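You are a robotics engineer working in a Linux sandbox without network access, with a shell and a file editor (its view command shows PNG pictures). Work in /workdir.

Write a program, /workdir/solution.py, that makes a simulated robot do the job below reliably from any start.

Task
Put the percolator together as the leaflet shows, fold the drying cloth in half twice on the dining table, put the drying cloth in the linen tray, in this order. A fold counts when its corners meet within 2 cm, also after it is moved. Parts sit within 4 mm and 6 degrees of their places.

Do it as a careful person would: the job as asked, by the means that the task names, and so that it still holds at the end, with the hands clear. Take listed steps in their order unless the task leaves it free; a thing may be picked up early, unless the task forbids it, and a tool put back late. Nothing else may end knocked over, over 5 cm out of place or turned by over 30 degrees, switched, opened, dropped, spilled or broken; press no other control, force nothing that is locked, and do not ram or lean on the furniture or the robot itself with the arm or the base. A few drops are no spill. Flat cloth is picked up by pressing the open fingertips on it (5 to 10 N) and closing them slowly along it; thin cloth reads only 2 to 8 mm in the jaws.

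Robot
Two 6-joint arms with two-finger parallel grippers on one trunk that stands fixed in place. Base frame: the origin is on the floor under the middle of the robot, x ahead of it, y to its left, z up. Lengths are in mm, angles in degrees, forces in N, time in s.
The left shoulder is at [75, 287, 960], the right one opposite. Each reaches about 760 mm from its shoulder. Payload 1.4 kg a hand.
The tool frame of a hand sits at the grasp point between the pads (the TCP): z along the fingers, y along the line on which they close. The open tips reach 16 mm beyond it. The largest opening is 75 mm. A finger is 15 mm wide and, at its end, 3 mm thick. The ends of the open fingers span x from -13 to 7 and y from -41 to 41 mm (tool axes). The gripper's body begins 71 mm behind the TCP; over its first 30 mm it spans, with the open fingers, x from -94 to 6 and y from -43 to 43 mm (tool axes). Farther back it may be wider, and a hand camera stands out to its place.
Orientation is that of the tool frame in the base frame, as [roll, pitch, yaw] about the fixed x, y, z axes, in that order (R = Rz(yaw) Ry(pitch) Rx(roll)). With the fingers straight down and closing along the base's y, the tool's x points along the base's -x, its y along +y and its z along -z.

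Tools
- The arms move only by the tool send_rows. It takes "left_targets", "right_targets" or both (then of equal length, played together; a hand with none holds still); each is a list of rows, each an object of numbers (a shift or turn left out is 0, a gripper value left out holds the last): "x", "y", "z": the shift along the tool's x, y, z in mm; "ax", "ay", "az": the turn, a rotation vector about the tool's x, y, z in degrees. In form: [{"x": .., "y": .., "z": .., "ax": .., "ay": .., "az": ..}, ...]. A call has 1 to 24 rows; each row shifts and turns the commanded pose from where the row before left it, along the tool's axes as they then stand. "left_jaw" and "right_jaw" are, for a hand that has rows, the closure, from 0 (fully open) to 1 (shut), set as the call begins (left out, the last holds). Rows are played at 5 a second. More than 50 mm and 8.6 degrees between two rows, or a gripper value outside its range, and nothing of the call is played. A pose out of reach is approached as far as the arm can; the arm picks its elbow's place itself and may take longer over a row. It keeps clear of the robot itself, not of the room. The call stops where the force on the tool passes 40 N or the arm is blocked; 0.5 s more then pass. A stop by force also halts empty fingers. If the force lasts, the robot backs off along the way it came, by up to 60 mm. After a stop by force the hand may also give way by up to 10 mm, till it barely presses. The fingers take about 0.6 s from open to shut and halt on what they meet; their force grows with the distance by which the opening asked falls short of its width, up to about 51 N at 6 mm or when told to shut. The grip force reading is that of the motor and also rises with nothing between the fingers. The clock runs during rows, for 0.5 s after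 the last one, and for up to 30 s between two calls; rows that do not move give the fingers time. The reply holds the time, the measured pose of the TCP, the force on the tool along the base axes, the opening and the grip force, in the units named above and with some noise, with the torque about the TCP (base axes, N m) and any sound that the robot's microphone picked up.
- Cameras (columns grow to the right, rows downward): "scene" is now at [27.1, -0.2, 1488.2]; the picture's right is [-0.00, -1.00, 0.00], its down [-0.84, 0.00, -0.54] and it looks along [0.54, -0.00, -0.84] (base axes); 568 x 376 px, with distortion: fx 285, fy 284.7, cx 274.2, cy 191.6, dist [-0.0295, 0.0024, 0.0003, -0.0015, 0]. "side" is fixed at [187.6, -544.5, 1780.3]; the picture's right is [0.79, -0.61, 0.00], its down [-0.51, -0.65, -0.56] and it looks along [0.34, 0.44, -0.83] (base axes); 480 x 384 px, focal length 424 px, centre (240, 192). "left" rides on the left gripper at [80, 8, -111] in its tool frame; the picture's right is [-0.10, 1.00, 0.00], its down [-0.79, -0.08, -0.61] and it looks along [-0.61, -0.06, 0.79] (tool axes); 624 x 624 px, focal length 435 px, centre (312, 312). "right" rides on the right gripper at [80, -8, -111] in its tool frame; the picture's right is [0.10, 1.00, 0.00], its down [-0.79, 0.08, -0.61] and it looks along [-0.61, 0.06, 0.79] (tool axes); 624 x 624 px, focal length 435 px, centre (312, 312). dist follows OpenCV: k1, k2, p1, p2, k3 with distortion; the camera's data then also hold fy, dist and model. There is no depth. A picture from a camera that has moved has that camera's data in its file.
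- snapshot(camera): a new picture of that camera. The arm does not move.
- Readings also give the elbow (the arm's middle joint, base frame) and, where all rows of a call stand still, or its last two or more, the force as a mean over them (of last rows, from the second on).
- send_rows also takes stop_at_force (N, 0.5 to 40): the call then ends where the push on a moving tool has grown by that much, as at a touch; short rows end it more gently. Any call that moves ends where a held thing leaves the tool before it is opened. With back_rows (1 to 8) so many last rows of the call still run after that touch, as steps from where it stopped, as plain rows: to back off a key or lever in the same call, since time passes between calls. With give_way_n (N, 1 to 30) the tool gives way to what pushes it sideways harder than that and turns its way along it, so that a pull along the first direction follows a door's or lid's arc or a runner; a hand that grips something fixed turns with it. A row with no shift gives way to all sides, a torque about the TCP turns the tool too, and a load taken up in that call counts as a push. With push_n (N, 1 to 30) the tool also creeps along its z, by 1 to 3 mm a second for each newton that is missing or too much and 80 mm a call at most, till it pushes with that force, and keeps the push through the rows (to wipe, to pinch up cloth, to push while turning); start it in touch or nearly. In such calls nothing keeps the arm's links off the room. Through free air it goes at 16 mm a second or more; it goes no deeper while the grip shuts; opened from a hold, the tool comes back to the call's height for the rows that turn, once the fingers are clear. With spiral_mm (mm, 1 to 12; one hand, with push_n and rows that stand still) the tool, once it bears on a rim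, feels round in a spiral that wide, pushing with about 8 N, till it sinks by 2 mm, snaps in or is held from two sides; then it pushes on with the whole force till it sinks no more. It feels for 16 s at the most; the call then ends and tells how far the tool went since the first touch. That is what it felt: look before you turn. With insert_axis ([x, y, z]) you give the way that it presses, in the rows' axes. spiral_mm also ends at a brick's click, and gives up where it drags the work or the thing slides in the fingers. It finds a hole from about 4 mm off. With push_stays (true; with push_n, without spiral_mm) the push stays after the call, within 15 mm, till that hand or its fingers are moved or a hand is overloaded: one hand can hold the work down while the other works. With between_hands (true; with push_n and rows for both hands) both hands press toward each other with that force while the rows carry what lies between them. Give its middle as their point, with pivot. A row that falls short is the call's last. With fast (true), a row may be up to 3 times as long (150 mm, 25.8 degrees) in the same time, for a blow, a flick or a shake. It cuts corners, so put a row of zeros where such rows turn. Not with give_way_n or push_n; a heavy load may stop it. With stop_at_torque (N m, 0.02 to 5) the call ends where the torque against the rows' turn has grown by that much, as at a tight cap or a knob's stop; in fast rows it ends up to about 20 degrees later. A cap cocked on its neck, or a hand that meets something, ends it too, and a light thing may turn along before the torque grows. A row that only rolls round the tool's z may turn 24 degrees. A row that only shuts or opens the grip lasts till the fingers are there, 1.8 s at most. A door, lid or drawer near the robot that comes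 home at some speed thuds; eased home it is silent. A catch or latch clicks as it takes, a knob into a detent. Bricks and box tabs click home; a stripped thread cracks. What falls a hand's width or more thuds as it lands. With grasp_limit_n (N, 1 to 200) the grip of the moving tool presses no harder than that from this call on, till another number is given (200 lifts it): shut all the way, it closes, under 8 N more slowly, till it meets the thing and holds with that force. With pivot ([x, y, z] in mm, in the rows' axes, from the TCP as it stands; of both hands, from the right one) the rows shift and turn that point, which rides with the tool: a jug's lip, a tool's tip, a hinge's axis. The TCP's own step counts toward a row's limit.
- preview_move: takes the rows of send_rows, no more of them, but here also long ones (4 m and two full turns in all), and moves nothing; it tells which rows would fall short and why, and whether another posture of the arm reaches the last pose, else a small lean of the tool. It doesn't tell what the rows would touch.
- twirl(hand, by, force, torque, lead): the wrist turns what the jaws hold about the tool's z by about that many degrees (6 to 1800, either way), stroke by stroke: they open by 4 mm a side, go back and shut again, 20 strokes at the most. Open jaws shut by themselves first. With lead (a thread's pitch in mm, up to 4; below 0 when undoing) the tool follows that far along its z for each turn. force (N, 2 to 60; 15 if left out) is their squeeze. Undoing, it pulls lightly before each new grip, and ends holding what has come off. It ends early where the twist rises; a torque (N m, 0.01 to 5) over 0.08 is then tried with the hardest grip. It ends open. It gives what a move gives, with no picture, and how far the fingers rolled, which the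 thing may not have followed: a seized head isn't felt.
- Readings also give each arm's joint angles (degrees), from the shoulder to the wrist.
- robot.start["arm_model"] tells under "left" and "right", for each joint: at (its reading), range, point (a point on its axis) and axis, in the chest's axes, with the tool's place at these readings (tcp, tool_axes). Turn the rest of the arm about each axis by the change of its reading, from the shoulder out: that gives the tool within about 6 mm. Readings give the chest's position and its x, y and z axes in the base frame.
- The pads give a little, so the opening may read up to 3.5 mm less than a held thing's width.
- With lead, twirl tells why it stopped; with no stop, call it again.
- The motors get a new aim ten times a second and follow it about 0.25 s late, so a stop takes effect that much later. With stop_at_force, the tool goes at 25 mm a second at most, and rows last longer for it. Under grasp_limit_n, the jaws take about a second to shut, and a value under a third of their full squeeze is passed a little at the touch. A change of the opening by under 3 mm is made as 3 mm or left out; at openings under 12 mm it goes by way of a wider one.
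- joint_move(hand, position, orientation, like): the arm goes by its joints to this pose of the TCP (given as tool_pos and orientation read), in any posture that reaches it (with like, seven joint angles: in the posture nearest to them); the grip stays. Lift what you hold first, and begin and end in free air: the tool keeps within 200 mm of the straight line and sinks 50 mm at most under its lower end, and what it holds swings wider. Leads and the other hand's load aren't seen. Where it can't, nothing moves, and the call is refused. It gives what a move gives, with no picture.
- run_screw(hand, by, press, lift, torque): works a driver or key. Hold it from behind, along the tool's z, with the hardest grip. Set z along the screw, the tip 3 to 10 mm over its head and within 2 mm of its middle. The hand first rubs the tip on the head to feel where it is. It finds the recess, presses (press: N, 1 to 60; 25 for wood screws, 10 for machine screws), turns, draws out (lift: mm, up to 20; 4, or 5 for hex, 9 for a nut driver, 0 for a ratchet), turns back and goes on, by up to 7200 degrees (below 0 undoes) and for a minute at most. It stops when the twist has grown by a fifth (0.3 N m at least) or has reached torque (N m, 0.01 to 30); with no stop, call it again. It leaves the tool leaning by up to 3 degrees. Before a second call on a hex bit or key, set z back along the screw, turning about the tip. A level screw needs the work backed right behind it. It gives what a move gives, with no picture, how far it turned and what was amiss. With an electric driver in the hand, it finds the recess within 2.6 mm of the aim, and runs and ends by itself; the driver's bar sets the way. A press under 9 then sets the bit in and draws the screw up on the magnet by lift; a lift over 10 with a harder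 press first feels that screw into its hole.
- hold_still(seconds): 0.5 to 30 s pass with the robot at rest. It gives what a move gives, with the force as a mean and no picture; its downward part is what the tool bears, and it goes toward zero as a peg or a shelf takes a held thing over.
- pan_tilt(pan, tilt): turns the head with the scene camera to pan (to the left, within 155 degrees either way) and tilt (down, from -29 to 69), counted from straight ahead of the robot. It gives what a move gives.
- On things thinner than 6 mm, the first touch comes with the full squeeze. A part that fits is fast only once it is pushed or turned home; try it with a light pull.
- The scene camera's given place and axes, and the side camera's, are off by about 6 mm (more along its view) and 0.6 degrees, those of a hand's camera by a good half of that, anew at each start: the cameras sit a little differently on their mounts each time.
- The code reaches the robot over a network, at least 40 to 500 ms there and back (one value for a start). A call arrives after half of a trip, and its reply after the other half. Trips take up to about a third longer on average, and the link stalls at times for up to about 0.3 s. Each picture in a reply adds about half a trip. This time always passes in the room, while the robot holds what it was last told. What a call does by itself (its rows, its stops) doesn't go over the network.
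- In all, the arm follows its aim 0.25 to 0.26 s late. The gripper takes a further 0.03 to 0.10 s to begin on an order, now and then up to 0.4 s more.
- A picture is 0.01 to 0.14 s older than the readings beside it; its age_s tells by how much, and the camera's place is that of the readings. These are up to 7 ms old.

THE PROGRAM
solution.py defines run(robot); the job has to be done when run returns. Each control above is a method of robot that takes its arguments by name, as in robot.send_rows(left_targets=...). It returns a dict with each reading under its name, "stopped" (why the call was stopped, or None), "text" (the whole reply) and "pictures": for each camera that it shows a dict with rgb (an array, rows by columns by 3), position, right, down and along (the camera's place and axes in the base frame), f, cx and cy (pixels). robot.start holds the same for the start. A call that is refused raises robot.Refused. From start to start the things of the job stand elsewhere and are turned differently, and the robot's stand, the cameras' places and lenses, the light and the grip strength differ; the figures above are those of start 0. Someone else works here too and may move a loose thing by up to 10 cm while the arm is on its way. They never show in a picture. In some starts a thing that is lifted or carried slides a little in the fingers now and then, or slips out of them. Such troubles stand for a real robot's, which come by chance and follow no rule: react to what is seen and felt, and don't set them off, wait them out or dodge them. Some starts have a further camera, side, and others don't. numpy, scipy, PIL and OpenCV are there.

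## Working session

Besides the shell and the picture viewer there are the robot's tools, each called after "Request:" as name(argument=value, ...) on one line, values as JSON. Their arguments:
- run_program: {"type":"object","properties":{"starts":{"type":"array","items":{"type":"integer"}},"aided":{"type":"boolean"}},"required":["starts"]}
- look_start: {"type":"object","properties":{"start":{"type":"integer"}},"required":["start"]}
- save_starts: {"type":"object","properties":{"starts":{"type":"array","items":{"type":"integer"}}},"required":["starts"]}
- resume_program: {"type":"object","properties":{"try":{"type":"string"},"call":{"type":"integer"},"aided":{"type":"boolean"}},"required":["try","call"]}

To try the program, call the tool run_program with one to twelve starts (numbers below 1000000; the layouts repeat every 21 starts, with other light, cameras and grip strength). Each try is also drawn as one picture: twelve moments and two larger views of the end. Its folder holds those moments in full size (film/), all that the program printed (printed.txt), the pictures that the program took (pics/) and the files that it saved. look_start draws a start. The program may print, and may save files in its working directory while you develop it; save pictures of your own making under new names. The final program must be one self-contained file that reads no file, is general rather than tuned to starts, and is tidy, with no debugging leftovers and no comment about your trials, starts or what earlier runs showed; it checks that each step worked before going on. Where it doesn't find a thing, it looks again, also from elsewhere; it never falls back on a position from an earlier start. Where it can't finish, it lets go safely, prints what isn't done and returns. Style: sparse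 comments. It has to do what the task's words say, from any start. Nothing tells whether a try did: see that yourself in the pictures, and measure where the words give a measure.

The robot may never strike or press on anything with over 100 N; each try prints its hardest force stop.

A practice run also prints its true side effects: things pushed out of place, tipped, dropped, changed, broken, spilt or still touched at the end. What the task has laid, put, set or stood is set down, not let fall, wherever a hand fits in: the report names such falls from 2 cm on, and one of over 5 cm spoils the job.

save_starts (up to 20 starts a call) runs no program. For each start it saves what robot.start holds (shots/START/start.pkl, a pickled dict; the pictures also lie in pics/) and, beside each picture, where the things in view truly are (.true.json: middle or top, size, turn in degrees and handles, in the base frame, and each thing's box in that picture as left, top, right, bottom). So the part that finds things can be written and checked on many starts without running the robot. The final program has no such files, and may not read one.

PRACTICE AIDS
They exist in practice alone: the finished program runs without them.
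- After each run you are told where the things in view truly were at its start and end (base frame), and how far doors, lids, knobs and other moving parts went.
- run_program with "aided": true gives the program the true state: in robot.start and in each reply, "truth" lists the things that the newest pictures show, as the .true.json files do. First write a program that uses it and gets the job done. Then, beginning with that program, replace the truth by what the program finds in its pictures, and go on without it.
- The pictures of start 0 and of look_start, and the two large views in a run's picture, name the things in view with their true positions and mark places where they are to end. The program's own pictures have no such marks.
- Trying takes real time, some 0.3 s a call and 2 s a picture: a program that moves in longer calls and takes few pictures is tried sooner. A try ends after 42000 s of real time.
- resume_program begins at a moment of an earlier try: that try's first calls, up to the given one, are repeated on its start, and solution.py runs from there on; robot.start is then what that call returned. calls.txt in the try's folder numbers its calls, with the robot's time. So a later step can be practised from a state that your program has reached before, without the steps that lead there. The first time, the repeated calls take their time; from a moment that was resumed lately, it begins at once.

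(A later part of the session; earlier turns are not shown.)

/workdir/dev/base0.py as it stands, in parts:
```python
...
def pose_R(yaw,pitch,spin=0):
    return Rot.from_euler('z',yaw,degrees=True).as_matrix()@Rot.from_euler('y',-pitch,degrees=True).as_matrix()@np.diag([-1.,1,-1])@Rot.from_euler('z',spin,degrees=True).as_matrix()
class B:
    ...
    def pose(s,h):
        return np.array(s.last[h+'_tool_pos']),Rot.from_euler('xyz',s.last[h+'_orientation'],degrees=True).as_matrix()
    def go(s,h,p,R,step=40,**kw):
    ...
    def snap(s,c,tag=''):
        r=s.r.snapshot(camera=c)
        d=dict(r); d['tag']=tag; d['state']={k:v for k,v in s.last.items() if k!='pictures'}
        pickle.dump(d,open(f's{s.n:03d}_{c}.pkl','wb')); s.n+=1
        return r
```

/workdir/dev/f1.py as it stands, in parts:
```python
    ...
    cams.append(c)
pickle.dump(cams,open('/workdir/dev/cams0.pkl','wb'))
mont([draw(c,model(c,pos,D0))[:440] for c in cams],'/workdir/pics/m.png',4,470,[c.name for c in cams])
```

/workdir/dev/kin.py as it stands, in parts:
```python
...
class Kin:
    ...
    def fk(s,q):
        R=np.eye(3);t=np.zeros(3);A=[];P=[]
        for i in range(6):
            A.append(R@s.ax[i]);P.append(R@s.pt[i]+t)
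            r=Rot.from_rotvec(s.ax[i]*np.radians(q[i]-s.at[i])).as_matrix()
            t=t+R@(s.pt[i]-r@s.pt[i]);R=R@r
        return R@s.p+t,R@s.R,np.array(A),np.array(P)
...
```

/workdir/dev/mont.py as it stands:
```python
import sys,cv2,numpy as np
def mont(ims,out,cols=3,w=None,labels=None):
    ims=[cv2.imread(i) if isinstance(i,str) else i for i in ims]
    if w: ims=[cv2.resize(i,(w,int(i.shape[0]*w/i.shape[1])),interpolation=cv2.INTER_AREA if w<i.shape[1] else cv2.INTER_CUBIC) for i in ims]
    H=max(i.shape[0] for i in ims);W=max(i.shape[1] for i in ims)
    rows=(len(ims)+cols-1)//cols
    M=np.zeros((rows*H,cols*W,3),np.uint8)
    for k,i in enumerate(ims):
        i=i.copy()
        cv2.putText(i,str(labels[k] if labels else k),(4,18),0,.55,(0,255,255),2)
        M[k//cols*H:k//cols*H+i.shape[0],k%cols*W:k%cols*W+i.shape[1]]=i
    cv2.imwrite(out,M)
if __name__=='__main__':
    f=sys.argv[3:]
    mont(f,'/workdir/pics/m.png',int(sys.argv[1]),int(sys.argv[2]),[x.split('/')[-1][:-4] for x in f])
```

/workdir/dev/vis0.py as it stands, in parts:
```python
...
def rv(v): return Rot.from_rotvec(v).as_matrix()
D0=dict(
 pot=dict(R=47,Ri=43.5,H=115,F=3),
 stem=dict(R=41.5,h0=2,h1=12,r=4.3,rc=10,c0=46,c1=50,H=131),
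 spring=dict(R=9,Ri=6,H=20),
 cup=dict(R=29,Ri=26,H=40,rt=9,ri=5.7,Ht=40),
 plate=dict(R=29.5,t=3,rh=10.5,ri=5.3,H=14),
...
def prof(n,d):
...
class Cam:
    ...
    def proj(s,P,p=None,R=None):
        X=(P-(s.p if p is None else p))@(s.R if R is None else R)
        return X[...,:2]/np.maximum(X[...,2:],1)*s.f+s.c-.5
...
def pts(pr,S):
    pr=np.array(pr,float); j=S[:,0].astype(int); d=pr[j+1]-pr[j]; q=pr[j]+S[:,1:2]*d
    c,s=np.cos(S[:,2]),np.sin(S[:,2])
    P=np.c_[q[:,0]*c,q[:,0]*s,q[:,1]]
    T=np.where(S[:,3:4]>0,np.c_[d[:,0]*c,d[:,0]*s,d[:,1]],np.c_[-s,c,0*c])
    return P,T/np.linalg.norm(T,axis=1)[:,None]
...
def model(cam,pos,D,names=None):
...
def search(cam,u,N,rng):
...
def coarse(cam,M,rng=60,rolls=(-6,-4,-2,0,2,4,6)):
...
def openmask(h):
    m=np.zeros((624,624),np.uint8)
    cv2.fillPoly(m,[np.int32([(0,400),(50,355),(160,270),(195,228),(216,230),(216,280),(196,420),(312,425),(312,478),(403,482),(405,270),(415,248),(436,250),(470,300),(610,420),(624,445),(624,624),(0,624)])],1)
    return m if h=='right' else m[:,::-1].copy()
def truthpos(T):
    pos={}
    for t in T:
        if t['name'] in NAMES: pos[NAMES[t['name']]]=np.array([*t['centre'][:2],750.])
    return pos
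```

```bash
cd /workdir
cat > dev/f2.py <<'E'
import sys; sys.path.insert(0,'/workdir/dev')
from vis0 import *; from mont import mont
def fitcam(c,pos,D,rngs):
    for rng in rngs:
        M=model(c,pos,D); P=np.vstack([m[1] for m in M.values()]);u=np.vstack([m[2] for m in M.values()]);N=np.vstack([m[3] for m in M.values()])
        e,w=search(c,u,N,rng)
        r=least_squares(lambda x:np.r_[((c.proj(P,c.p+x[:3],c.R@rv(x[3:]/200))-e)*N).sum(1)*w,(c.p+x[:3]-c.p0)/10],np.zeros(6),loss='cauchy',f_scale=rng/4)
        c.p=c.p+r.x[:3];c.R=c.R@rv(r.x[3:]/200)
    return np.mean(abs(r.fun[:-3])[w>.5]<1),len(M)
for st in sys.argv[1:]:
    pos=truthpos(json.load(open(f'/workdir/shots/{st}/pics/000_scene.true.json'))['things']+json.load(open(f'/workdir/shots/{st}/pics/000_side.true.json'))['things'])
    cams=[]
    for f in sorted(glob.glob(f'/workdir/runs/005_start{st}/s*_right.pkl')):
        d=pickle.load(open(f,'rb')); c=Cam(d['pictures']['right']); c.mask=openmask('right'); c.state=d['state']; c.name=f[-14:-10]
        if cams:
            c.p=c.p+np.median([k.p-k.p0 for k in cams],0)
        M=model(c,pos,D0)
        if len(M)<2: continue
        s=coarse(c,M,50)
        c.q=fitcam(c,pos,D0,(8,6,4,3,2))
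        c.g=None; cams.append(c)
    E=np.array([np.r_[c.p-c.p0,np.degrees(Rot.from_matrix(c.R@c.R0.T).as_rotvec()),c.q] for c in cams])
    print(st,len(cams),np.median(E,0),1.48*np.median(abs(E-np.median(E,0)),0))
    pickle.dump((pos,cams),open(f'/workdir/dev/cams_{st}.pkl','wb'))
E
export OMP_NUM_THREADS=1 OPENBLAS_NUM_THREADS=1; time (python3 dev/f2.py 0 1 2 3 & python3 dev/f2.py 4 7 11 19; wait)
```

```text
4 30 [-3.03  2.05 -1.59 -0.97 -0.22  0.56  0.86  4.  ] [1.21 0.87 1.85 0.14 0.31 0.22 0.03 1.48]
7 30 [-10.2   -0.28   2.74  -0.64  -1.98   0.79   0.8    4.  ] [1.12 1.51 1.84 0.56 0.39 0.21 0.06 1.48]
11 29 [-0.64 -0.12 -2.15  2.16 -1.15 -0.9   0.8   4.  ] [1.87 3.27 3.06 0.27 0.51 0.25 0.04 1.48]
19 30 [ 4.74 -7.73 -3.16  0.46  0.41  2.08  0.82  4.  ] [4.84 2.3  1.84 0.4  0.41 0.35 0.05 1.48]
0 30 [-3.2  -1.47  7.76  0.13  0.79  1.18  0.83  5.  ] [2.76 2.87 1.59 0.29 0.23 0.15 0.02 1.48]
1 30 [ 3.05 -2.65  2.46  0.18  2.82  2.24  0.84  5.  ] [3.57 2.37 1.16 0.93 0.37 0.12 0.05 1.48]
2 29 [-0.7   1.03 -1.58  0.71 -0.78 -1.84  0.83  4.  ] [1.91 1.22 0.61 0.6  0.33 0.27 0.04 1.48]
3 30 [-5.14 -5.14  6.03 -1.02  1.25  2.23  0.86  4.  ] [4.67 3.24 1.39 0.33 0.31 0.18 0.04 1.48]
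real	1m8.393s
user	2m9.203s
sys	0m3.521s
```

```bash
cd /workdir; cat > dev/f3.py <<'E'
import sys,copy; sys.path.insert(0,'/workdir/dev')
from vis0 import *
ST=[0,1,2,3,4,7,11,19]
data={s:pickle.load(open(f'/workdir/dev/cams_{s}.pkl','rb')) for s in ST}
data[0][1].extend([c for c in pickle.load(open('/workdir/dev/cams0.pkl','rb')) if c.name not in('003s004','003s005','003s011')])
D=copy.deepcopy(D0); keys=[(n,k) for n in D for k in D[n]]; nd=len(keys)
names=list(D)
P0={s:copy.deepcopy(data[s][0]) for s in ST}
cams=[(s,c) for s in ST for c in data[s][1]]
NP=nd+len(ST)*14+6*len(cams)
for it,rng in enumerate((5,4,3,3,2.5,2,2)):
    H=np.zeros((NP,NP));g=np.zeros(NP); stat={n:[] for n in names}
    for ci,(s,c) in enumerate(cams):
        pos=data[s][0]; c.g=cv2.GaussianBlur(np.sqrt(c.rgb.astype(np.float32)+8)*16,(0,0),.7)
        ic=nd+len(ST)*14+6*ci; c.obs={}
        for n,(S,P,u,N) in model(c,pos,D).items():
            e,w=search(c,u,N,rng); r=((u-e)*N).sum(1); w=w/np.sqrt(1+(r/(rng/4))**2)
            c.obs[n]=(S,e,N,w)
            stat[n]+=list(r[w>.1]); J=[];I=[]
            f=lambda x:((x-u)*N).sum(1)/.01
            for k in D[n]:
                d=dict(D[n]);d[k]+=.01; J.append(f(c.proj(pts(prof(n,d),S)[0]+pos[n])));I.append(keys.index((n,k)))
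            for k in range(2): J.append(f(c.proj(P+.01*np.eye(3)[k])));I.append(nd+ST.index(s)*14+names.index(n)*2+k)
            for k in range(3): J.append(f(c.proj(P,c.p+.01*np.eye(3)[k])));I.append(ic+k)
            for k in range(3): J.append(f(c.proj(P,None,c.R@rv(np.eye(3)[k]*.01/200))));I.append(ic+3+k)
            J=np.array(J).T*w[:,None]; H[np.ix_(I,I)]+=J.T@J; g[I]+=J.T@(r*w)
        c.g=None
        H[range(ic,ic+6),range(ic,ic+6)]+=.01
    fixed={('pot','R'):.3,('pot','H'):.3,('stem','R'):.3,('stem','H'):.3,('cup','R'):.3,('cup','H'):.3,('plate','R'):.3,('plate','H'):.3,('lid','R'):.3,('lid','H'):.3,('knob','R'):.3,('knob','H'):.3,('spring','H'):.3}
    for i,(n,k) in enumerate(keys):
        w=1/fixed.get((n,k),3)**2*(100 if (n,k) in fixed else 1); H[i,i]+=w; g[i]+=w*(D[n][k]-D0[n][k])
    for si,s in enumerate(ST):
        for j,n in enumerate(names):
            for k in range(2):
                i=nd+si*14+j*2+k; w=.01 if n=='pot' else 300; H[i,i]+=w; g[i]+=w*(data[s][0][n][k]-P0[s][n][k])
    x=-np.linalg.solve(H,g)
    for i,(n,k) in enumerate(keys): D[n][k]+=x[i]
    for si,s in enumerate(ST):
        for j,n in enumerate(names): data[s][0][n][:2]+=x[nd+si*14+j*2:][:2]
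    for ci,(s,c) in enumerate(cams):
        y=x[nd+len(ST)*14+6*ci:][:6]; c.p=c.p+y[:3]; c.R=c.R@rv(y[3:]/200)
    print(it,{n:round(float(np.median(np.abs(v))),2) for n,v in stat.items()})
D={n:{k:round(float(v),2) for k,v in d.items()} for n,d in D.items()}; print(D)
for s in ST: print(s,np.array([data[s][0][n][:2]-P0[s][n][:2] for n in names]).ravel())
pickle.dump((D,data),open('/workdir/dev/ba.pkl','wb'))
E
time python3 dev/f3.py
```

```text
0 {'pot': 0.34, 'stem': 0.64, 'spring': 1.01, 'cup': 0.29, 'plate': 0.42, 'lid': 0.43, 'knob': 0.66}
1 {'pot': 0.26, 'stem': 0.43, 'spring': 0.56, 'cup': 0.18, 'plate': 0.22, 'lid': 0.3, 'knob': 0.44}
2 {'pot': 0.25, 'stem': 0.3, 'spring': 0.5, 'cup': 0.16, 'plate': 0.2, 'lid': 0.28, 'knob': 0.4}
3 {'pot': 0.24, 'stem': 0.23, 'spring': 0.5, 'cup': 0.15, 'plate': 0.2, 'lid': 0.27, 'knob': 0.4}
4 {'pot': 0.24, 'stem': 0.21, 'spring': 0.49, 'cup': 0.15, 'plate': 0.2, 'lid': 0.27, 'knob': 0.39}
5 {'pot': 0.23, 'stem': 0.2, 'spring': 0.49, 'cup': 0.15, 'plate': 0.19, 'lid': 0.26, 'knob': 0.4}
6 {'pot': 0.23, 'stem': 0.19, 'spring': 0.49, 'cup': 0.15, 'plate': 0.19, 'lid': 0.25, 'knob': 0.41}
{'pot': {'R': 46.92, 'Ri': 43.75, 'H': 114.6, 'F': 3.0}, 'stem': {'R': 41.4, 'h0': 3.24, 'h1': 11.53, 'r': 4.83, 'rc': 10.91, 'c0': 46.55, 'c1': 50.37, 'H': 131.03}, 'spring': {'R': 8.17, 'Ri': 6.57, 'H': 19.91}, 'cup': {'R': 28.98, 'Ri': 25.94, 'H': 39.91, 'rt': 8.69, 'ri': 5.26, 'Ht': 37.99}, 'plate': {'R': 29.49, 't': 2.67, 'rh': 11.0, 'ri': 5.25, 'H': 13.95}, 'lid': {'Rp': 42.22, 'hp': 6.97, 'R': 47.87, 'hf': 9.24, 'rc': 14.48, 'hc': 32.39, 'ri': 9.82, 'H': 45.76}, 'knob': {'rp': 9.19, 'hp': 8.15, 'r1': 14.07, 'R': 14.85, 'h2': 16.86, 'r3': 12.57, 'h3': 23.6, 'r4': 7.2, 'H': 30.0}}
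0 [ 1.99  0.51 -0.03 -0.27  0.01 -0.04  0.11 -0.03 -0.2   0.33  0.17  0.04 -0.05 -0.04]
1 [ 0.97  0.14  0.28  0.04  0.   -0.08 -0.32 -0.18 -0.01  0.21  0.02  0.01  0.02 -0.  ]
2 [ 1.47  0.52 -0.02 -0.14 -0.07 -0.05 -0.07  0.   -0.05  0.04  0.2   0.1   0.02  0.05]
3 [ 0.79  0.09 -0.04  0.21 -0.05 -0.03  0.25  0.14 -0.17 -0.01  0.04 -0.2  -0.03 -0.1 ]
4 [ 0.9   0.26  0.28  0.01  0.1   0.04 -0.09 -0.03 -0.12  0.04 -0.23  0.02  0.05 -0.08]
7 [ 1.65  0.94  0.08 -0.29  0.09  0.13 -0.06  0.03 -0.06  0.2   0.05 -0.01 -0.1  -0.07]
11 [ 1.37  0.73  0.6  -0.    0.01 -0.06 -0.3  -0.02 -0.19  0.12 -0.17 -0.03  0.06 -0.01]
19 [ 1.88  0.8   0.38  0.16  0.01  0.02 -0.16 -0.02 -0.09  0.03 -0.03 -0.13 -0.12 -0.06]
real	1m54.755s
user	1m53.463s
sys	0m1.448s
```

```bash
cd /workdir; cat > dev/f4.py <<'E'
import sys,copy; sys.path.insert(0,'/workdir/dev')
from vis0 import *; from kin import Kin
D,data=pickle.load(open('/workdir/dev/ba.pkl','rb'))
def prep(s):
    st=pickle.load(open(f'/workdir/shots/{s}/start.pkl','rb'))
    K=Kin(st['arm_model']['right'],np.array(st['chest position'])); out=[]; qp=None
    pos,cams=data[s]
    for c in cams:
        q=np.array(c.state['right_joint angles'])[[0,1,3,4,5,6]]
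        p,R,A,P=K.fk(q); c.A=A;c.P=P;c.tq=q; c.tp=np.array(c.state['right_tool_pos']); c.tR=Rot.from_euler('xyz',c.state['right_orientation'],degrees=True).as_matrix()
        c.dq=np.zeros(6) if qp is None else np.sign(q-qp); qp=q
        c.fkerr=p-c.tp
        J=[];
        PP=np.vstack([pts(prof(n,D[n]),o[0])[0]+pos[n] for n,o in c.obs.items()]);N=np.vstack([o[2] for o in c.obs.values()]);w=np.hstack([o[3] for o in c.obs.values()])
        u=c.proj(PP); f=lambda x:((x-u)*N).sum(1)/.01*w
        J=np.array([f(c.proj(PP,c.p+.01*e)) for e in np.eye(3)]+[f(c.proj(PP,None,rv(np.radians(e*.01))@c.R)) for e in np.eye(3)]).T
        C=np.linalg.inv(J.T@J/len(w)*30/.3**2+np.eye(6)*1e-3)
        c.C=C; c.e=np.r_[c.p-c.p0,np.degrees(Rot.from_matrix(c.R@c.R0.T).as_rotvec())]
        c.J=np.vstack([np.cross(A,c.p0-P).T*np.pi/180,A.T])
        out.append(c)
    return out
def tau(c):
    mass=[(1.2,(c.P[1]+c.P[2])/2,1),(1.0,(c.P[2]+c.P[3])/2,2),(.4,c.P[4],3),(.4,c.P[5],4),(.7,c.tp+c.tR@[-40,0,-90],5)]
    return np.array([sum(c.A[j]@np.cross(p-c.P[j],[0,0,-9.81*m]) for m,p,l in mass if l>=j) for j in range(6)])/1000
def design(c,parts):
    B=[];S=[]
    Z=np.zeros((3,3))
    if 'm' in parts: B.append(np.block([[c.tR,Z],[Z,c.tR]]));S+=[3]*3+[.4]*3
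    if 'o' in parts: B.append(c.J);S+=[3]*6
    if 'g' in parts: B.append(c.J*tau(c));S+=[.5]*6
    if 'b' in parts: B.append(c.J*c.dq);S+=[.5]*6
    if 'k' in parts: B.append(c.J*np.radians(c.tq-[0,20,90,60,90,0]));S+=[2]*6
    if 's' in parts: B.append(c.J*np.tanh(tau(c)/.03));S+=[.5]*6
    if 'w' in parts:
        r=c.p0-c.P[0]; B.append(np.block([[np.eye(3),np.cross(np.eye(3),r).T*np.pi/180],[Z,np.eye(3)]]));S+=[3]*3+[1]*3
    return np.hstack(B),np.array(S)
if __name__=='__main__':
  for s in data:
    cs=prep(s); print('start',s,'fkerr',np.std([c.fkerr for c in cs],0),'meas sd',np.median([np.sqrt(np.diag(c.C)) for c in cs],0))
    for parts in ('mo','mog','mob','mok','mos','mow','mogbksw'):
        wt=np.ones(len(cs))
        for it in range(4):
            H=0;g=0
            for c,w in zip(cs,wt):
                B,S=design(c,parts); W=np.linalg.inv(c.C+np.diag([.3]*3+[.08]*3)**2)*w; H=H+B.T@W@B; g=g+B.T@W@c.e
            x=np.linalg.solve(H+np.diag(1/S**2),g)
            r=np.array([c.e-design(c,parts)[0]@x for c in cs]); chi=np.array([a@np.linalg.inv(c.C+np.diag([.3]*3+[.08]*3)**2)@a for a,c in zip(r,cs)]); wt=1/(1+chi/20)
        print(' ',parts,1.48*np.median(abs(r),0),round(np.median(chi),1),x if len(parts)<4 else '')
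E
python3 dev/f4.py | cut -c1-230 | head -34
```

```text
start 0 fkerr [0.23 0.22 0.26] meas sd [0.39 0.46 0.45 0.08 0.08 0.06]
  mo [0.9  1.59 1.19 0.15 0.25 0.12] 28.8 [-1.53  0.33 -8.87  0.02 -0.15 -0.02 -0.1   0.3  -0.12  0.84 -0.62 -1.2 ]
  mog [1.07 1.72 1.19 0.18 0.2  0.13] 25.1 [-1.51  0.31 -9.47  0.03 -0.09 -0.   -0.09  0.39 -0.6   0.62 -0.62 -1.22  0.   -0.01  0.11  0.08 -0.59 -0.09]
  mob [0.87 1.6  1.22 0.16 0.25 0.13] 22.8 [-1.27  0.41 -8.57  0.02 -0.13 -0.01 -0.1   0.34 -0.27  0.96 -0.61 -1.21 -0.08  0.01  0.09 -0.02  0.04 -0.04]
  mok [0.97 1.16 1.29 0.17 0.31 0.21] 24.2 [ -0.49   0.2  -10.28   0.03  -0.08  -0.    -0.12   0.61  -0.32   0.66  -0.61  -1.19  -0.5   -0.18   0.07  -0.14   0.29  -0.15]
  mos [0.67 1.61 1.21 0.18 0.2  0.12] 25.9 [-1.64  0.28 -9.34  0.06 -0.09 -0.01 -0.1   0.3  -0.04  0.23 -0.65 -1.21  0.    0.01 -0.    0.5  -0.1  -0.43]
  mow [0.68 0.83 0.61 0.13 0.22 0.12] 6.8 [  1.01  -0.59 -10.86  -0.    -0.21  -0.01  -0.17   0.38   0.76   0.5   -0.64  -1.28   5.94   1.09  -0.02  -0.12  -0.5   -0.02]
  mogbksw [0.37 0.51 0.46 0.08 0.11 0.07] 2.7 
start 1 fkerr [0.22 0.19 0.19] meas sd [0.29 0.39 0.32 0.07 0.06 0.05]
  mo [1.31 3.5  2.79 0.31 0.16 0.08] 80.9 [-3.63  0.51  1.74 -0.26  0.08 -0.03  0.15  1.54 -1.78  3.05 -0.61 -1.95]
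  mog [1.22 2.68 1.21 0.24 0.3  0.07] 65.7 [-2.32 -0.68  2.5  -0.44 -0.01  0.02  0.34  2.77 -5.54  3.36 -0.39 -1.79  0.   -0.12  0.56  0.15 -0.69 -0.02]
  mob [0.91 2.4  1.99 0.21 0.27 0.24] 70.0 [-2.65  0.07  1.72 -0.35  0.08 -0.02  0.15  1.83 -2.14  3.21 -0.45 -1.9  -0.18 -0.05  0.16 -0.02  0.13 -0.05]
  mok [1.17 1.74 1.15 0.22 0.31 0.34] 56.0 [-1.08 -0.51  0.09 -0.57  0.06  0.01  0.17  2.27 -2.61  3.1  -0.3  -1.82 -1.24 -0.58  0.55 -0.15  0.16 -0.19]
  mos [1.08 3.24 2.68 0.33 0.15 0.1 ] 92.8 [-3.65  0.37  1.51 -0.21  0.21 -0.02  0.13  1.47 -1.7   2.75 -0.65 -1.99  0.    0.04 -0.05  0.2  -0.21 -0.45]
  mow [0.42 0.62 0.62 0.07 0.1  0.08] 5.0 [-0.92 -1.01 -1.67 -0.29 -0.01 -0.01 -0.28  0.76  0.08  2.84 -0.83 -2.35 12.16  2.3  -2.41 -0.27 -0.7  -0.03]
  mogbksw [0.31 0.38 0.32 0.06 0.06 0.07] 2.2 
start 2 fkerr [0.19 0.24 0.28] meas sd [0.35 0.35 0.32 0.07 0.08 0.05]
  mo [0.6  0.71 0.57 0.14 0.12 0.14] 8.7 [ 0.06 -1.16 -1.04 -0.16 -0.    0.12 -0.18 -0.17  0.53 -0.78 -0.14  1.78]
  mog [0.55 0.97 0.32 0.17 0.12 0.13] 6.8 [ 0.06 -1.13  0.76 -0.08  0.    0.1  -0.19 -0.61  0.7  -0.63 -0.19  1.78  0.    0.04 -0.07  0.4   0.16 -0.03]
  mob [0.6  0.73 0.49 0.12 0.14 0.11] 8.2 [ 0.16 -1.36 -0.83 -0.14 -0.01  0.11 -0.15 -0.18  0.49 -0.73 -0.14  1.82 -0.08 -0.05 -0.08 -0.06 -0.04 -0.05]
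  mok [0.61 0.91 0.44 0.18 0.1  0.15] 7.9 [ 0.1  -1.16  0.65 -0.09 -0.    0.11 -0.19 -0.27  0.31 -0.43 -0.18  1.79 -0.1   0.22 -0.08 -0.41 -0.22 -0.02]
  mos [0.55 0.77 0.51 0.15 0.11 0.13] 8.8 [ 0.07 -1.13 -0.83 -0.18 -0.01  0.11 -0.18 -0.18  0.48 -0.92 -0.12  1.79  0.   -0.    0.01  0.2   0.01 -0.24]
  mow [0.44 0.66 0.54 0.1  0.14 0.14] 6.2 [-0.19 -0.68 -1.43 -0.05  0.08  0.07 -0.05  0.39  0.27 -0.69 -0.11  1.92 -0.71 -0.93 -1.42  0.05 -0.53 -0.01]
  mogbksw [0.33 0.35 0.32 0.07 0.07 0.11] 2.3 
start 3 fkerr [0.17 0.2  0.25] meas sd [0.31 0.39 0.33 0.08 0.06 0.05]
  mo [1.41 1.57 1.31 0.16 0.12 0.12] 27.5 [ 3.83 -2.79 -6.44 -0.21  0.19  0.03  0.36  0.7  -0.38  0.76  0.57 -2.06]
  mog [1.39 1.42 1.05 0.19 0.19 0.11] 19.9 [ 4.25 -3.1  -5.37 -0.26  0.14  0.05  0.41  1.06 -1.94  0.97  0.61 -2.02  0.   -0.04  0.23  0.15 -0.24 -0.05]
  mob [1.24 1.12 1.47 0.12 0.13 0.14] 20.4 [ 4.05 -3.1  -6.37 -0.19  0.17  0.06  0.39  0.8  -0.51  0.83  0.58 -2.05 -0.15  0.01  0.06  0.   -0.04 -0.02]
  mok [1.12 1.11 1.17 0.16 0.2  0.2 ] 18.3 [ 4.61 -3.05 -6.54 -0.29  0.14  0.06  0.43  0.91 -0.7   0.85  0.66 -2.03 -0.53 -0.21  0.24 -0.08 -0.16 -0.04]
  mos [1.3  1.47 1.22 0.19 0.11 0.16] 24.5 [ 3.88 -2.7  -6.19 -0.24  0.19  0.03  0.35  0.68 -0.41  0.47  0.58 -2.07  0.    0.02 -0.01  0.36 -0.04 -0.39]
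  mow [0.34 0.46 0.42 0.07 0.1  0.16] 4.2 [ 4.62 -4.06 -7.64 -0.34  0.14  0.09 -0.07  0.22 -0.21  1.34  0.36 -2.44  4.58  3.02 -3.57 -0.31 -0.2  -0.01]
  mogbksw [0.3  0.37 0.34 0.04 0.06 0.09] 1.8 
start 4 fkerr [0.19 0.26 0.22] meas sd [0.26 0.35 0.3  0.07 0.05 0.05]
  mo [0.31 0.64 0.35 0.17 0.14 0.18] 8.3 [ 2.29  1.64 -1.53 -0.08 -0.09 -0.09  0.46 -0.21  0.7  -0.66  0.99 -0.2 ]
```

```bash
cd /workdir; cat > dev/f5.py <<'E'
import sys,copy; sys.path.insert(0,'/workdir/dev')
from f4 import *
from scipy.optimize import minimize
def blocks(c):
    Z=np.zeros((3,3)); B={}
    B['mt']=np.vstack([c.tR,Z]); B['mr']=np.vstack([Z,c.tR])
    B['wt']=np.vstack([np.eye(3),Z]); r=c.p0-c.P[0]; B['wr']=np.vstack([np.cross(np.eye(3),r).T*np.pi/180,np.eye(3)])[:,:2]
    for j in range(6): B[f'o{j}']=c.J[:,j:j+1]
    t=tau(c)
    for j in range(1,6): B[f'g{j}']=c.J[:,j:j+1]*t[j]
    B['s']=c.J*np.tanh(t/.05); B['b']=c.J*c.dq; B['k']=c.J*np.radians(c.tq-[0,20,90,60,90,0])
    B['ecc']=np.hstack([c.J*np.sin(np.radians(c.tq)),c.J*np.cos(np.radians(c.tq))])
    u=lambda v:v/np.linalg.norm(v)
    B['len']=np.vstack([np.array([u(c.P[2]-c.P[1]),u(c.P[3]-c.P[2]),u(c.P[4]-c.P[3])]).T,Z])
    B['lat']=np.vstack([np.array([c.A[1],np.cross(c.A[1],c.A[0])]).T,np.zeros((3,2))])
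    L=[]
    for j in(1,2,3):
        for a in (u(c.P[j+1]-c.P[j]),np.cross(c.A[j],u(c.P[j+1]-c.P[j]))): L.append(np.r_[np.cross(a,c.p0-c.P[j])*np.pi/180,a])
    B['mis']=np.array(L).T
    return B
CS=[]
for s in data:
    cs=[c for c in prep(s) if len(c.obs)>=2]
    for c in cs: c.B=blocks(c)
    wt=np.ones(len(cs))
    for it in range(3):
        H=0;g=0
        for c,w in zip(cs,wt):
            B,S=design(c,'mogbksw'); W=np.linalg.inv(c.C+np.diag([.3]*3+[.08]*3)**2)*w; H=H+B.T@W@B; g=g+B.T@W@c.e
        x=np.linalg.solve(H+np.diag(1/S**2),g)
        chi=np.array([(a:=c.e-design(c,'mogbksw')[0]@x)@np.linalg.inv(c.C+np.diag([.3]*3+[.08]*3)**2)@a for c in cs]); wt=1/(1+chi/20)
    CS.append([c for c,k in zip(cs,chi) if k<25]); print(s,len(cs),len(CS[-1]))
ks=list(CS[0][0].B)
from scipy.linalg import block_diag,cho_factor,cho_solve
PRE=[]
for cs in CS:
    G=[(b:=np.vstack([c.B[k] for c in cs]))@b.T for k in ks]
    G+=[block_diag(*[c.J[:,j:j+1]@c.J[:,j:j+1].T for c in cs]) for j in range(6)]+[block_diag(*[c.C for c in cs]),block_diag(*[np.diag([1,1,1,0,0,0.]) for c in cs])]
    PRE.append((np.array(G),np.hstack([c.e for c in cs])))
names=ks+[f'n{j}' for j in range(6)]+['C','np']
def nll(l):
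    v=np.exp(2*l); f=0; g=0
    for G,e in PRE:
        K=np.tensordot(v,G,1); cf=cho_factor(K); Ki=cho_solve(cf,np.eye(len(e))); a=Ki@e
        f+=.5*e@a+np.log(np.diag(cf[0])).sum(); g=g+v*np.tensordot(G,Ki-np.outer(a,a),2)
    return f,g
r=minimize(nll,np.log(np.full(len(names),.3)),jac=True,method='L-BFGS-B',bounds=[(-6,3)]*len(names))
print(r.fun,{k:round(float(np.exp(x)),3) for k,x in zip(names,r.x)})
v=np.exp(2*r.x)
for cs,(G,e) in zip(CS,PRE):
    a=np.linalg.solve(np.tensordot(v,G,1),e)
    print({k:np.round(v[i]*np.vstack([c.B[k] for c in cs]).T@a,2).tolist() for i,k in enumerate(ks) if k in('mt','wt','wr','len','s','b','g1','g2','g3')})
print(np.mean([tau(c) for c in CS[0]],0),np.std([tau(c) for c in CS[0]],0))
E
python3 dev/f5.py
```

```text
0 46 44
1 30 29
2 29 29
3 30 29
4 30 30
7 30 29
11 29 27
19 30 29
-1485.3532712361143 {'mt': 3.391, 'mr': 0.242, 'wt': 3.887, 'wr': 0.541, 'o0': 0.304, 'o1': 0.074, 'o2': 0.397, 'o3': 1.25, 'o4': 0.941, 'o5': 1.605, 'g1': 0.047, 'g2': 0.024, 'g3': 0.28, 'g4': 0.505, 'g5': 0.138, 's': 0.191, 'b': 0.03, 'k': 0.002, 'ecc': 0.07, 'len': 0.437, 'lat': 0.755, 'mis': 0.046, 'n0': 0.067, 'n1': 0.005, 'n2': 0.011, 'n3': 0.017, 'n4': 0.031, 'n5': 0.009, 'C': 1.029, 'np': 0.126}
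{'mt': [1.06, -0.48, -8.14], 'wt': [6.28, 1.31, 1.67], 'wr': [-0.14, -0.65], 'g1': [0.04], 'g2': [0.02], 'g3': [0.35], 's': [0.0, 0.01, 0.16, 0.18, 0.09, -0.07], 'b': [-0.05, 0.0, 0.02, -0.01, -0.0, -0.0], 'len': [0.29, 0.3, -0.45]}
{'mt': [-1.11, -0.99, -0.42], 'wt': [13.08, 2.58, -3.45], 'wr': [-0.28, -0.86], 'g1': [0.05], 'g2': [0.01], 'g3': [0.37], 's': [0.0, 0.22, -0.02, 0.59, 0.02, -0.05], 'b': [-0.04, -0.02, -0.01, -0.01, -0.02, -0.01], 'len': [0.22, -0.25, -0.14]}
{'mt': [-0.06, -0.63, 0.58], 'wt': [-0.55, -0.62, -1.44], 'wr': [0.01, -0.76], 'g1': [0.05], 'g2': [-0.02], 'g3': [0.26], 's': [0.0, 0.14, 0.02, 0.1, 0.1, -0.17], 'b': [-0.07, -0.03, -0.01, 0.01, -0.03, -0.02], 'len': [0.13, 0.02, 0.23]}
{'mt': [4.9, -4.25, -5.4], 'wt': [4.49, 3.18, -2.61], 'wr': [-0.28, -0.35], 'g1': [0.03], 'g2': [-0.0], 'g3': [0.28], 's': [0.0, -0.05, -0.03, 0.2, 0.05, -0.11], 'b': [-0.06, -0.01, -0.01, -0.01, -0.02, -0.01], 'len': [0.4, 0.15, 0.36]}
{'mt': [2.23, 2.0, 0.27], 'wt': [0.03, 0.66, -0.76], 'wr': [-0.13, -0.97], 'g1': [0.04], 'g2': [-0.01], 'g3': [0.19], 's': [0.0, 0.26, 0.08, 0.12, 0.13, -0.04], 'b': [-0.08, -0.01, 0.0, -0.01, -0.01, -0.02], 'len': [0.21, 0.03, 0.12]}
{'mt': [5.09, -0.87, -6.02], 'wt': [-6.74, 2.36, 0.5], 'wr': [0.05, -0.68], 'g1': [0.06], 'g2': [0.01], 'g3': [0.18], 's': [0.0, -0.16, 0.08, 0.17, 0.03, -0.06], 'b': [-0.04, -0.01, -0.01, -0.01, -0.03, -0.01], 'len': [0.64, 0.51, 0.11]}
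{'mt': [-1.62, 1.48, 0.69], 'wt': [-1.34, -2.03, -0.95], 'wr': [-0.08, -0.61], 'g1': [0.03], 'g2': [-0.01], 'g3': [0.22], 's': [0.0, 0.05, 0.04, 0.17, 0.08, -0.02], 'b': [-0.07, -0.01, -0.02, -0.01, 0.0, -0.04], 'len': [-0.17, 0.07, -0.04]}
{'mt': [-4.25, -3.94, 4.32], 'wt': [4.53, 1.69, -0.78], 'wr': [0.05, -0.91], 'g1': [0.06], 'g2': [0.0], 'g3': [0.25], 's': [0.0, 0.05, 0.08, 0.02, 0.06, -0.0], 'b': [-0.03, -0.01, 0.01, 0.01, -0.01, -0.01], 'len': [0.46, 0.63, 0.33]}
[0.   7.54 5.3  0.55 0.01 0.  ] [0.   2.52 0.51 0.28 0.14 0.  ]
```

```bash
cd /workdir
sed -i "s/^        print(h,'to'.*/        print(h,'to',p,'err',m[0]-p,np.degrees(Rot.from_matrix(m[1]@R.T).as_rotvec()),'F',s.last[h+'_ft_force'],s.last['stopped'],'w',s.last[h+'_gripper_width'],'t',s.last['time'],file=open('log.txt','a'))/" dev/base0.py
cat > dev/e4.py <<'E'
def run(robot):
    b=B(robot)
    T={t['name']:t for t in robot.start['truth']}
    ty=T['dining table']['top'][1]; tx=T['dining table']['top'][0]
    b.go('right',[300,-330,980],pose_R(0,5))
    b.go('left',[330,300,980],pose_R(0,5))
    b.go('left',[tx-110,ty+580,850],pose_R(20,0))
    for j in (0,.33,.66,1,0):
        b.go('left',*b.cmd['left'],left_jaw=j); b.last=robot.hold_still(seconds=.6); b.snap('left')
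    b.go('left',[330,300,980],pose_R(0,5))
    b.go('right',[tx-120,ty-170,940],pose_R(20,15))
    for j in (0,.33,.66,1,0):
        b.go('right',*b.cmd['right'],right_jaw=j); b.last=robot.hold_still(seconds=.6); b.snap('right')
    if abs(robot.start['left_tool_pos'][1]-87.3)<.2:
        b.go('right',[420,-100,900],pose_R(20,15))
        b.go('left',[380,150,950],pose_R(-80,25)); b.snap('left'); b.snap('scene')
        b.go('left',[380,150,1000],pose_R(-70,45)); b.snap('left')
        b.go('right',[420,-100,900],pose_R(20,15,-80));b.snap('left')
        b.go('right',[420,-100,900],pose_R(20,15,80));b.snap('left')
E
cat dev/base0.py dev/e4.py > solution.py
```

```text
(no output)
```

Request:
run_program(starts=[0,1,2,3,4,5,6,7], aided=true)

```text
start 0: the program ran to its end; ended at 62 s after 45 calls; force stops 0; side effects: none; picture: runs/006_start0/film.png
truly, at the start (base frame, mm): coffee pot middle [544.0, -252.0, 807.0], turned 20.0 degrees; pump stem middle [502.0, -402.0, 815.0], turned -65.0 degrees; copper spring middle [732.0, -223.0, 760.0], turned 150.0 degrees; coffee filter cup middle [314.0, -327.0, 770.0], turned -10.0 degrees; spreader plate middle [393.0, -233.0, 757.0], turned -92.0 degrees; coffee pot lid middle [647.0, -412.0, 773.0], turned -112.0 degrees; amber knob middle [399.0, -338.0, 765.0], turned 63.0 degrees; drying cloth middle [493.0, 45.0, 751.0], its own corners [[339.0, -155.0, 751.0], [619.0, -165.0, 751.0], [641.0, 237.0, 751.0], [359.0, 247.0, 751.0]], 100% lying open; dining table top [571.0, 30.0, 750.0], turned -90.0 degrees; linen tray top [539.0, 421.0, 757.0], turned -98.0 degrees
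truly, at the end (base frame, mm): coffee pot middle [544.0, -252.0, 807.0], turned 20.0 degrees; pump stem middle [502.0, -402.0, 815.0], turned -65.0 degrees; copper spring middle [732.0, -223.0, 760.0], turned 150.0 degrees; coffee filter cup middle [314.0, -327.0, 770.0], turned -10.0 degrees; spreader plate middle [393.0, -233.0, 757.0], turned -92.0 degrees; coffee pot lid middle [647.0, -412.0, 773.0], turned -112.0 degrees; amber knob middle [399.0, -338.0, 765.0], turned 63.0 degrees; drying cloth middle [493.0, 45.0, 751.0], its own corners [[339.0, -155.0, 751.0], [619.0, -165.0, 751.0], [641.0, 237.0, 751.0], [359.0, 247.0, 751.0]], 100% lying open; dining table top [571.0, 30.0, 750.0], turned -90.0 degrees; linen tray top [539.0, 421.0, 757.0], turned -98.0 degrees; leaflet middle [771.0, 33.0, 883.0], turned -88.0 degrees; linen tray middle [539.0, 421.0, 765.0], turned -98.0 degrees

start 1: the program ran to its end; ended at 40 s after 35 calls; force stops 0; side effects: none; picture: runs/006_start1/film.png
truly, at the start (base frame, mm): coffee pot middle [507.0, -254.0, 807.0], turned 1.0 degrees; pump stem middle [470.0, -411.0, 815.0], turned -105.0 degrees; copper spring middle [635.0, -153.0, 760.0], turned -149.0 degrees; coffee filter cup middle [356.0, -335.0, 770.0], turned -121.0 degrees; spreader plate middle [315.0, -232.0, 757.0], turned -161.0 degrees; coffee pot lid middle [706.0, -316.0, 773.0], turned -22.0 degrees; amber knob middle [565.0, -398.0, 765.0], turned -72.0 degrees; drying cloth middle [446.0, 39.0, 751.0], its own corners [[295.0, -163.0, 751.0], [576.0, -169.0, 751.0], [591.0, 233.0, 751.0], [309.0, 239.0, 751.0]], 100% lying open; dining table top [571.0, 30.0, 750.0], turned -90.0 degrees; linen tray top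 [465.0, 404.0, 757.0], turned -74.0 degrees
truly, at the end (base frame, mm): coffee pot middle [507.0, -254.0, 807.0], turned 1.0 degrees; pump stem middle [470.0, -411.0, 815.0], turned -105.0 degrees; copper spring middle [635.0, -153.0, 760.0], turned -149.0 degrees; coffee filter cup middle [356.0, -335.0, 770.0], turned -121.0 degrees; spreader plate middle [315.0, -232.0, 757.0], turned -161.0 degrees; coffee pot lid middle [706.0, -316.0, 773.0], turned -22.0 degrees; amber knob middle [565.0, -398.0, 765.0], turned -72.0 degrees; drying cloth middle [446.0, 39.0, 751.0], its own corners [[295.0, -163.0, 751.0], [576.0, -169.0, 751.0], [591.0, 233.0, 751.0], [309.0, 239.0, 751.0]], 100% lying open; dining table top [571.0, 30.0, 750.0], turned -90.0 degrees; linen tray top [465.0, 404.0, 757.0], turned -74.0 degrees; linen tray middle [465.0, 404.0, 765.0], turned -74.0 degrees; leaflet middle [779.0, 3.0, 883.0], turned -91.0 degrees

start 2: the program ran to its end; ended at 34 s after 35 calls; force stops 0; side effects: none; picture: runs/006_start2/film.png
truly, at the start (base frame, mm): coffee pot middle [456.0, -267.0, 807.0], turned -1.0 degrees; pump stem middle [338.0, -400.0, 815.0], turned 165.0 degrees; copper spring middle [645.0, -360.0, 760.0], turned 36.0 degrees; coffee filter cup middle [234.0, -426.0, 770.0], turned -76.0 degrees; spreader plate middle [266.0, -219.0, 757.0], turned 1.0 degrees; coffee pot lid middle [470.0, -401.0, 773.0], turned -155.0 degrees; amber knob middle [236.0, -337.0, 765.0], turned 2.0 degrees; drying cloth middle [375.0, 41.0, 751.0], its own corners [[226.0, -164.0, 751.0], [508.0, -166.0, 751.0], [517.0, 237.0, 751.0], [235.0, 239.0, 751.0]], 100% lying open; dining table top [471.0, 30.0, 750.0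], turned -90.0 degrees; linen tray top [417.0, 411.0, 757.0], turned -99.0 degrees; leaflet middle [666.0, 38.0, 883.0], turned -87.0 degrees
truly, at the end (base frame, mm): coffee pot middle [456.0, -267.0, 807.0], turned -1.0 degrees; pump stem middle [338.0, -400.0, 815.0], turned 165.0 degrees; copper spring middle [645.0, -360.0, 760.0], turned 36.0 degrees; coffee filter cup middle [234.0, -426.0, 770.0], turned -76.0 degrees; spreader plate middle [266.0, -219.0, 757.0], turned 1.0 degrees; coffee pot lid middle [470.0, -401.0, 773.0], turned -155.0 degrees; amber knob middle [236.0, -337.0, 765.0], turned 2.0 degrees; drying cloth middle [375.0, 41.0, 751.0], its own corners [[226.0, -164.0, 751.0], [508.0, -166.0, 751.0], [517.0, 237.0, 751.0], [235.0, 239.0, 751.0]], 100% lying open; dining table top [471.0, 30.0, 750.0], turned -90.0 degrees; linen tray top [417.0, 411.0, 757.0], turned -99.0 degrees; linen tray middle [417.0, 411.0, 765.0], turned -99.0 degrees; leaflet middle [666.0, 38.0, 883.0], turned -87.0 degrees

start 3: the program ran to its end; ended at 39 s after 35 calls; force stops 0; side effects: none; picture: runs/006_start3/film.png
truly, at the start (base frame, mm): coffee pot middle [438.0, -211.0, 807.0], turned -1.0 degrees; pump stem middle [419.0, -343.0, 815.0], turned 17.0 degrees; copper spring middle [367.0, -132.0, 760.0], turned 58.0 degrees; coffee filter cup middle [307.0, -347.0, 770.0], turned -134.0 degrees; spreader plate middle [263.0, -163.0, 757.0], turned 56.0 degrees; coffee pot lid middle [620.0, -271.0, 773.0], turned -24.0 degrees; amber knob middle [297.0, -271.0, 765.0], turned -108.0 degrees; drying cloth middle [425.0, 91.0, 751.0], its own corners [[276.0, -114.0, 751.0], [558.0, -116.0, 751.0], [567.0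, 287.0, 751.0], [285.0, 289.0, 751.0]], 100% lying open; dining table top [521.0, 80.0, 750.0], turned -90.0 degrees; linen tray top [541.0, 474.0, 757.0], turned -89.0 degrees
truly, at the end (base frame, mm): coffee pot middle [438.0, -211.0, 807.0], turned -1.0 degrees; pump stem middle [419.0, -343.0, 815.0], turned 17.0 degrees; copper spring middle [367.0, -132.0, 760.0], turned 58.0 degrees; coffee filter cup middle [307.0, -347.0, 770.0], turned -134.0 degrees; spreader plate middle [263.0, -163.0, 757.0], turned 56.0 degrees; coffee pot lid middle [620.0, -271.0, 773.0], turned -24.0 degrees; amber knob middle [297.0, -271.0, 765.0], turned -108.0 degrees; drying cloth middle [425.0, 91.0, 751.0], its own corners [[276.0, -114.0, 751.0], [558.0, -116.0, 751.0], [567.0, 287.0, 751.0], [285.0, 289.0, 751.0]], 100% lying open; dining table top [521.0, 80.0, 750.0], turned -90.0 degrees; linen tray top [541.0, 474.0, 757.0], turned -89.0 degrees; leaflet middle [714.0, 36.0, 883.0], turned -88.0 degrees; linen tray middle [541.0, 474.0, 765.0], turned -89.0 degrees

start 4: the program ran to its end; ended at 33 s after 35 calls; force stops 0; side effects: none; picture: runs/006_start4/film.png
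truly, at the start (base frame, mm): coffee pot middle [443.0, -278.0, 807.0], turned 8.0 degrees; pump stem middle [507.0, -398.0, 815.0], turned -179.0 degrees; copper spring middle [290.0, -318.0, 760.0], turned 38.0 degrees; coffee filter cup middle [314.0, -401.0, 770.0], turned -95.0 degrees; spreader plate middle [288.0, -234.0, 757.0], turned 104.0 degrees; coffee pot lid middle [664.0, -326.0, 773.0], turned -96.0 degrees; amber knob middle [641.0, -231.0, 765.0], turned 152.0 degrees; drying cloth middle [458.0, 44.0, 751.0], its own corners [[315.0, -164.0, 751.0], [595.0, -158.0, 751.0], [595.0, 243.0, 751.0], [314.0, 239.0, 751.0]], 100% lying open; dining table top [521.0, 30.0, 750.0], turned -90.0 degrees; linen tray top [436.0, 393.0, 757.0], turned -105.0 degrees; linen tray middle [436.0, 393.0, 765.0], turned -105.0 degrees
truly, at the end (base frame, mm): coffee pot middle [443.0, -278.0, 807.0], turned 8.0 degrees; pump stem middle [507.0, -398.0, 815.0], turned -179.0 degrees; copper spring middle [290.0, -318.0, 760.0], turned 38.0 degrees; coffee filter cup middle [314.0, -401.0, 770.0], turned -95.0 degrees; spreader plate middle [288.0, -234.0, 757.0], turned 104.0 degrees; coffee pot lid middle [664.0, -326.0, 773.0], turned -96.0 degrees; amber knob middle [641.0, -231.0, 765.0], turned 152.0 degrees; drying cloth middle [458.0, 44.0, 751.0], its own corners [[315.0, -164.0, 751.0], [595.0, -158.0, 751.0], [595.0, 243.0, 751.0], [314.0, 239.0, 751.0]], 100% lying open; dining table top [521.0, 30.0, 750.0], turned -90.0 degrees; linen tray top [436.0, 393.0, 757.0], turned -105.0 degrees; linen tray middle [436.0, 393.0, 765.0], turned -105.0 degrees; leaflet middle [721.0, 28.0, 883.0], turned -87.0 degrees

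start 5: the program ran to its end; ended at 36 s after 35 calls; force stops 0; side effects: none; picture: runs/006_start5/film.png
truly, at the start (base frame, mm): coffee pot middle [438.0, -215.0, 807.0], turned -6.0 degrees; pump stem middle [495.0, -369.0, 815.0], turned -104.0 degrees; copper spring middle [374.0, -349.0, 760.0], turned -15.0 degrees; coffee filter cup middle [296.0, -333.0, 770.0], turned -115.0 degrees; spreader plate middle [278.0, -228.0, 757.0], turned -151.0 degrees; coffee pot lid middle [723.0, -226.0, 773.0], turned -28.0 degrees; amber knob middle [619.0, -134.0, 765.0], turned -70.0 degrees; drying cloth middle [411.0, 92.0, 751.0], its own corners [[243.0, -97.0, 751.0], [523.0, -127.0, 751.0], [571.0, 273.0, 751.0], [291.0, 303.0, 751.0]], 100% lying open; dining table top [521.0, 80.0, 750.0], turned -90.0 degrees; linen tray top [425.0, 466.0, 757.0], turned -83.0 degrees
truly, at the end (base frame, mm): coffee pot middle [438.0, -215.0, 807.0], turned -6.0 degrees; pump stem middle [495.0, -369.0, 815.0], turned -104.0 degrees; copper spring middle [374.0, -349.0, 760.0], turned -15.0 degrees; coffee filter cup middle [296.0, -333.0, 770.0], turned -115.0 degrees; spreader plate middle [278.0, -228.0, 757.0], turned -151.0 degrees; coffee pot lid middle [723.0, -226.0, 773.0], turned -28.0 degrees; amber knob middle [619.0, -134.0, 765.0], turned -70.0 degrees; drying cloth middle [411.0, 92.0, 751.0], its own corners [[243.0, -97.0, 751.0], [523.0, -127.0, 751.0], [571.0, 273.0, 751.0], [291.0, 303.0, 751.0]], 100% lying open; dining table top [521.0, 80.0, 750.0], turned -90.0 degrees; linen tray top [425.0, 466.0, 757.0], turned -83.0 degrees; linen tray middle [425.0, 466.0, 765.0], turned -83.0 degrees; leaflet middle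 [699.0, 131.0, 883.0], turned -89.0 degrees

start 6: the program ran to its end; ended at 36 s after 35 calls; force stops 0; side effects: none; picture: runs/006_start6/film.png
truly, at the start (base frame, mm): coffee pot middle [487.0, -236.0, 807.0], turned 3.0 degrees; pump stem middle [512.0, -406.0, 815.0], turned 93.0 degrees; copper spring middle [496.0, -329.0, 760.0], turned 169.0 degrees; coffee filter cup middle [375.0, -390.0, 770.0], turned 106.0 degrees; spreader plate middle [342.0, -212.0, 757.0], turned 168.0 degrees; coffee pot lid middle [645.0, -381.0, 773.0], turned 155.0 degrees; amber knob middle [322.0, -305.0, 765.0], turned 36.0 degrees; drying cloth middle [475.0, 41.0, 751.0], its own corners [[326.0, -164.0, 751.0], [608.0, -166.0, 751.0], [617.0, 237.0, 751.0], [335.0, 239.0, 751.0]], 100% lying open; dining table top [571.0, 30.0, 750.0], turned -90.0 degrees; linen tray top [556.0, 380.0, 757.0], turned -96.0 degrees
truly, at the end (base frame, mm): coffee pot middle [487.0, -236.0, 807.0], turned 3.0 degrees; pump stem middle [512.0, -406.0, 815.0], turned 93.0 degrees; copper spring middle [496.0, -329.0, 760.0], turned 169.0 degrees; coffee filter cup middle [375.0, -390.0, 770.0], turned 106.0 degrees; spreader plate middle [342.0, -212.0, 757.0], turned 168.0 degrees; coffee pot lid middle [645.0, -381.0, 773.0], turned 155.0 degrees; amber knob middle [322.0, -305.0, 765.0], turned 36.0 degrees; drying cloth middle [475.0, 41.0, 751.0], its own corners [[326.0, -164.0, 751.0], [608.0, -166.0, 751.0], [617.0, 237.0, 751.0], [335.0, 239.0, 751.0]], 100% lying open; dining table top [571.0, 30.0, 750.0], turned -90.0 degrees; linen tray top [556.0, 380.0, 757.0], turned -96.0 degrees; leaflet middle [752.0, -44.0, 883.0], turned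 -83.0 degrees; linen tray middle [556.0, 380.0, 765.0], turned -96.0 degrees

start 7: the program ran to its end; ended at 45 s after 35 calls; force stops 0; side effects: none; picture: runs/006_start7/film.png
truly, at the start (base frame, mm): coffee pot middle [507.0, -241.0, 807.0], turned 8.0 degrees; pump stem middle [419.0, -374.0, 815.0], turned -141.0 degrees; copper spring middle [511.0, -331.0, 760.0], turned -95.0 degrees; coffee filter cup middle [290.0, -418.0, 770.0], turned 31.0 degrees; spreader plate middle [337.0, -225.0, 757.0], turned -59.0 degrees; coffee pot lid middle [678.0, -346.0, 773.0], turned -96.0 degrees; amber knob middle [310.0, -342.0, 765.0], turned -154.0 degrees; drying cloth middle [425.0, 41.0, 751.0], its own corners [[276.0, -164.0, 751.0], [558.0, -166.0, 751.0], [567.0, 237.0, 751.0], [285.0, 239.0, 751.0]], 100% lying open; dining table top [521.0, 30.0, 750.0], turned -90.0 degrees; linen tray top [513.0, 429.0, 757.0], turned -82.0 degrees
truly, at the end (base frame, mm): coffee pot middle [507.0, -241.0, 807.0], turned 8.0 degrees; pump stem middle [419.0, -374.0, 815.0], turned -141.0 degrees; copper spring middle [511.0, -331.0, 760.0], turned -95.0 degrees; coffee filter cup middle [290.0, -418.0, 770.0], turned 31.0 degrees; spreader plate middle [337.0, -225.0, 757.0], turned -59.0 degrees; coffee pot lid middle [678.0, -346.0, 773.0], turned -96.0 degrees; amber knob middle [310.0, -342.0, 765.0], turned -154.0 degrees; drying cloth middle [425.0, 41.0, 751.0], its own corners [[276.0, -164.0, 751.0], [558.0, -166.0, 751.0], [567.0, 237.0, 751.0], [285.0, 239.0, 751.0]], 100% lying open; dining table top [521.0, 30.0, 750.0], turned -90.0 degrees; linen tray top [513.0, 429.0, 757.0], turned -82.0 degrees; linen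 tray middle [513.0, 429.0, 765.0], turned -82.0 degrees; leaflet middle [710.0, 58.0, 883.0], turned -91.0 degrees
```

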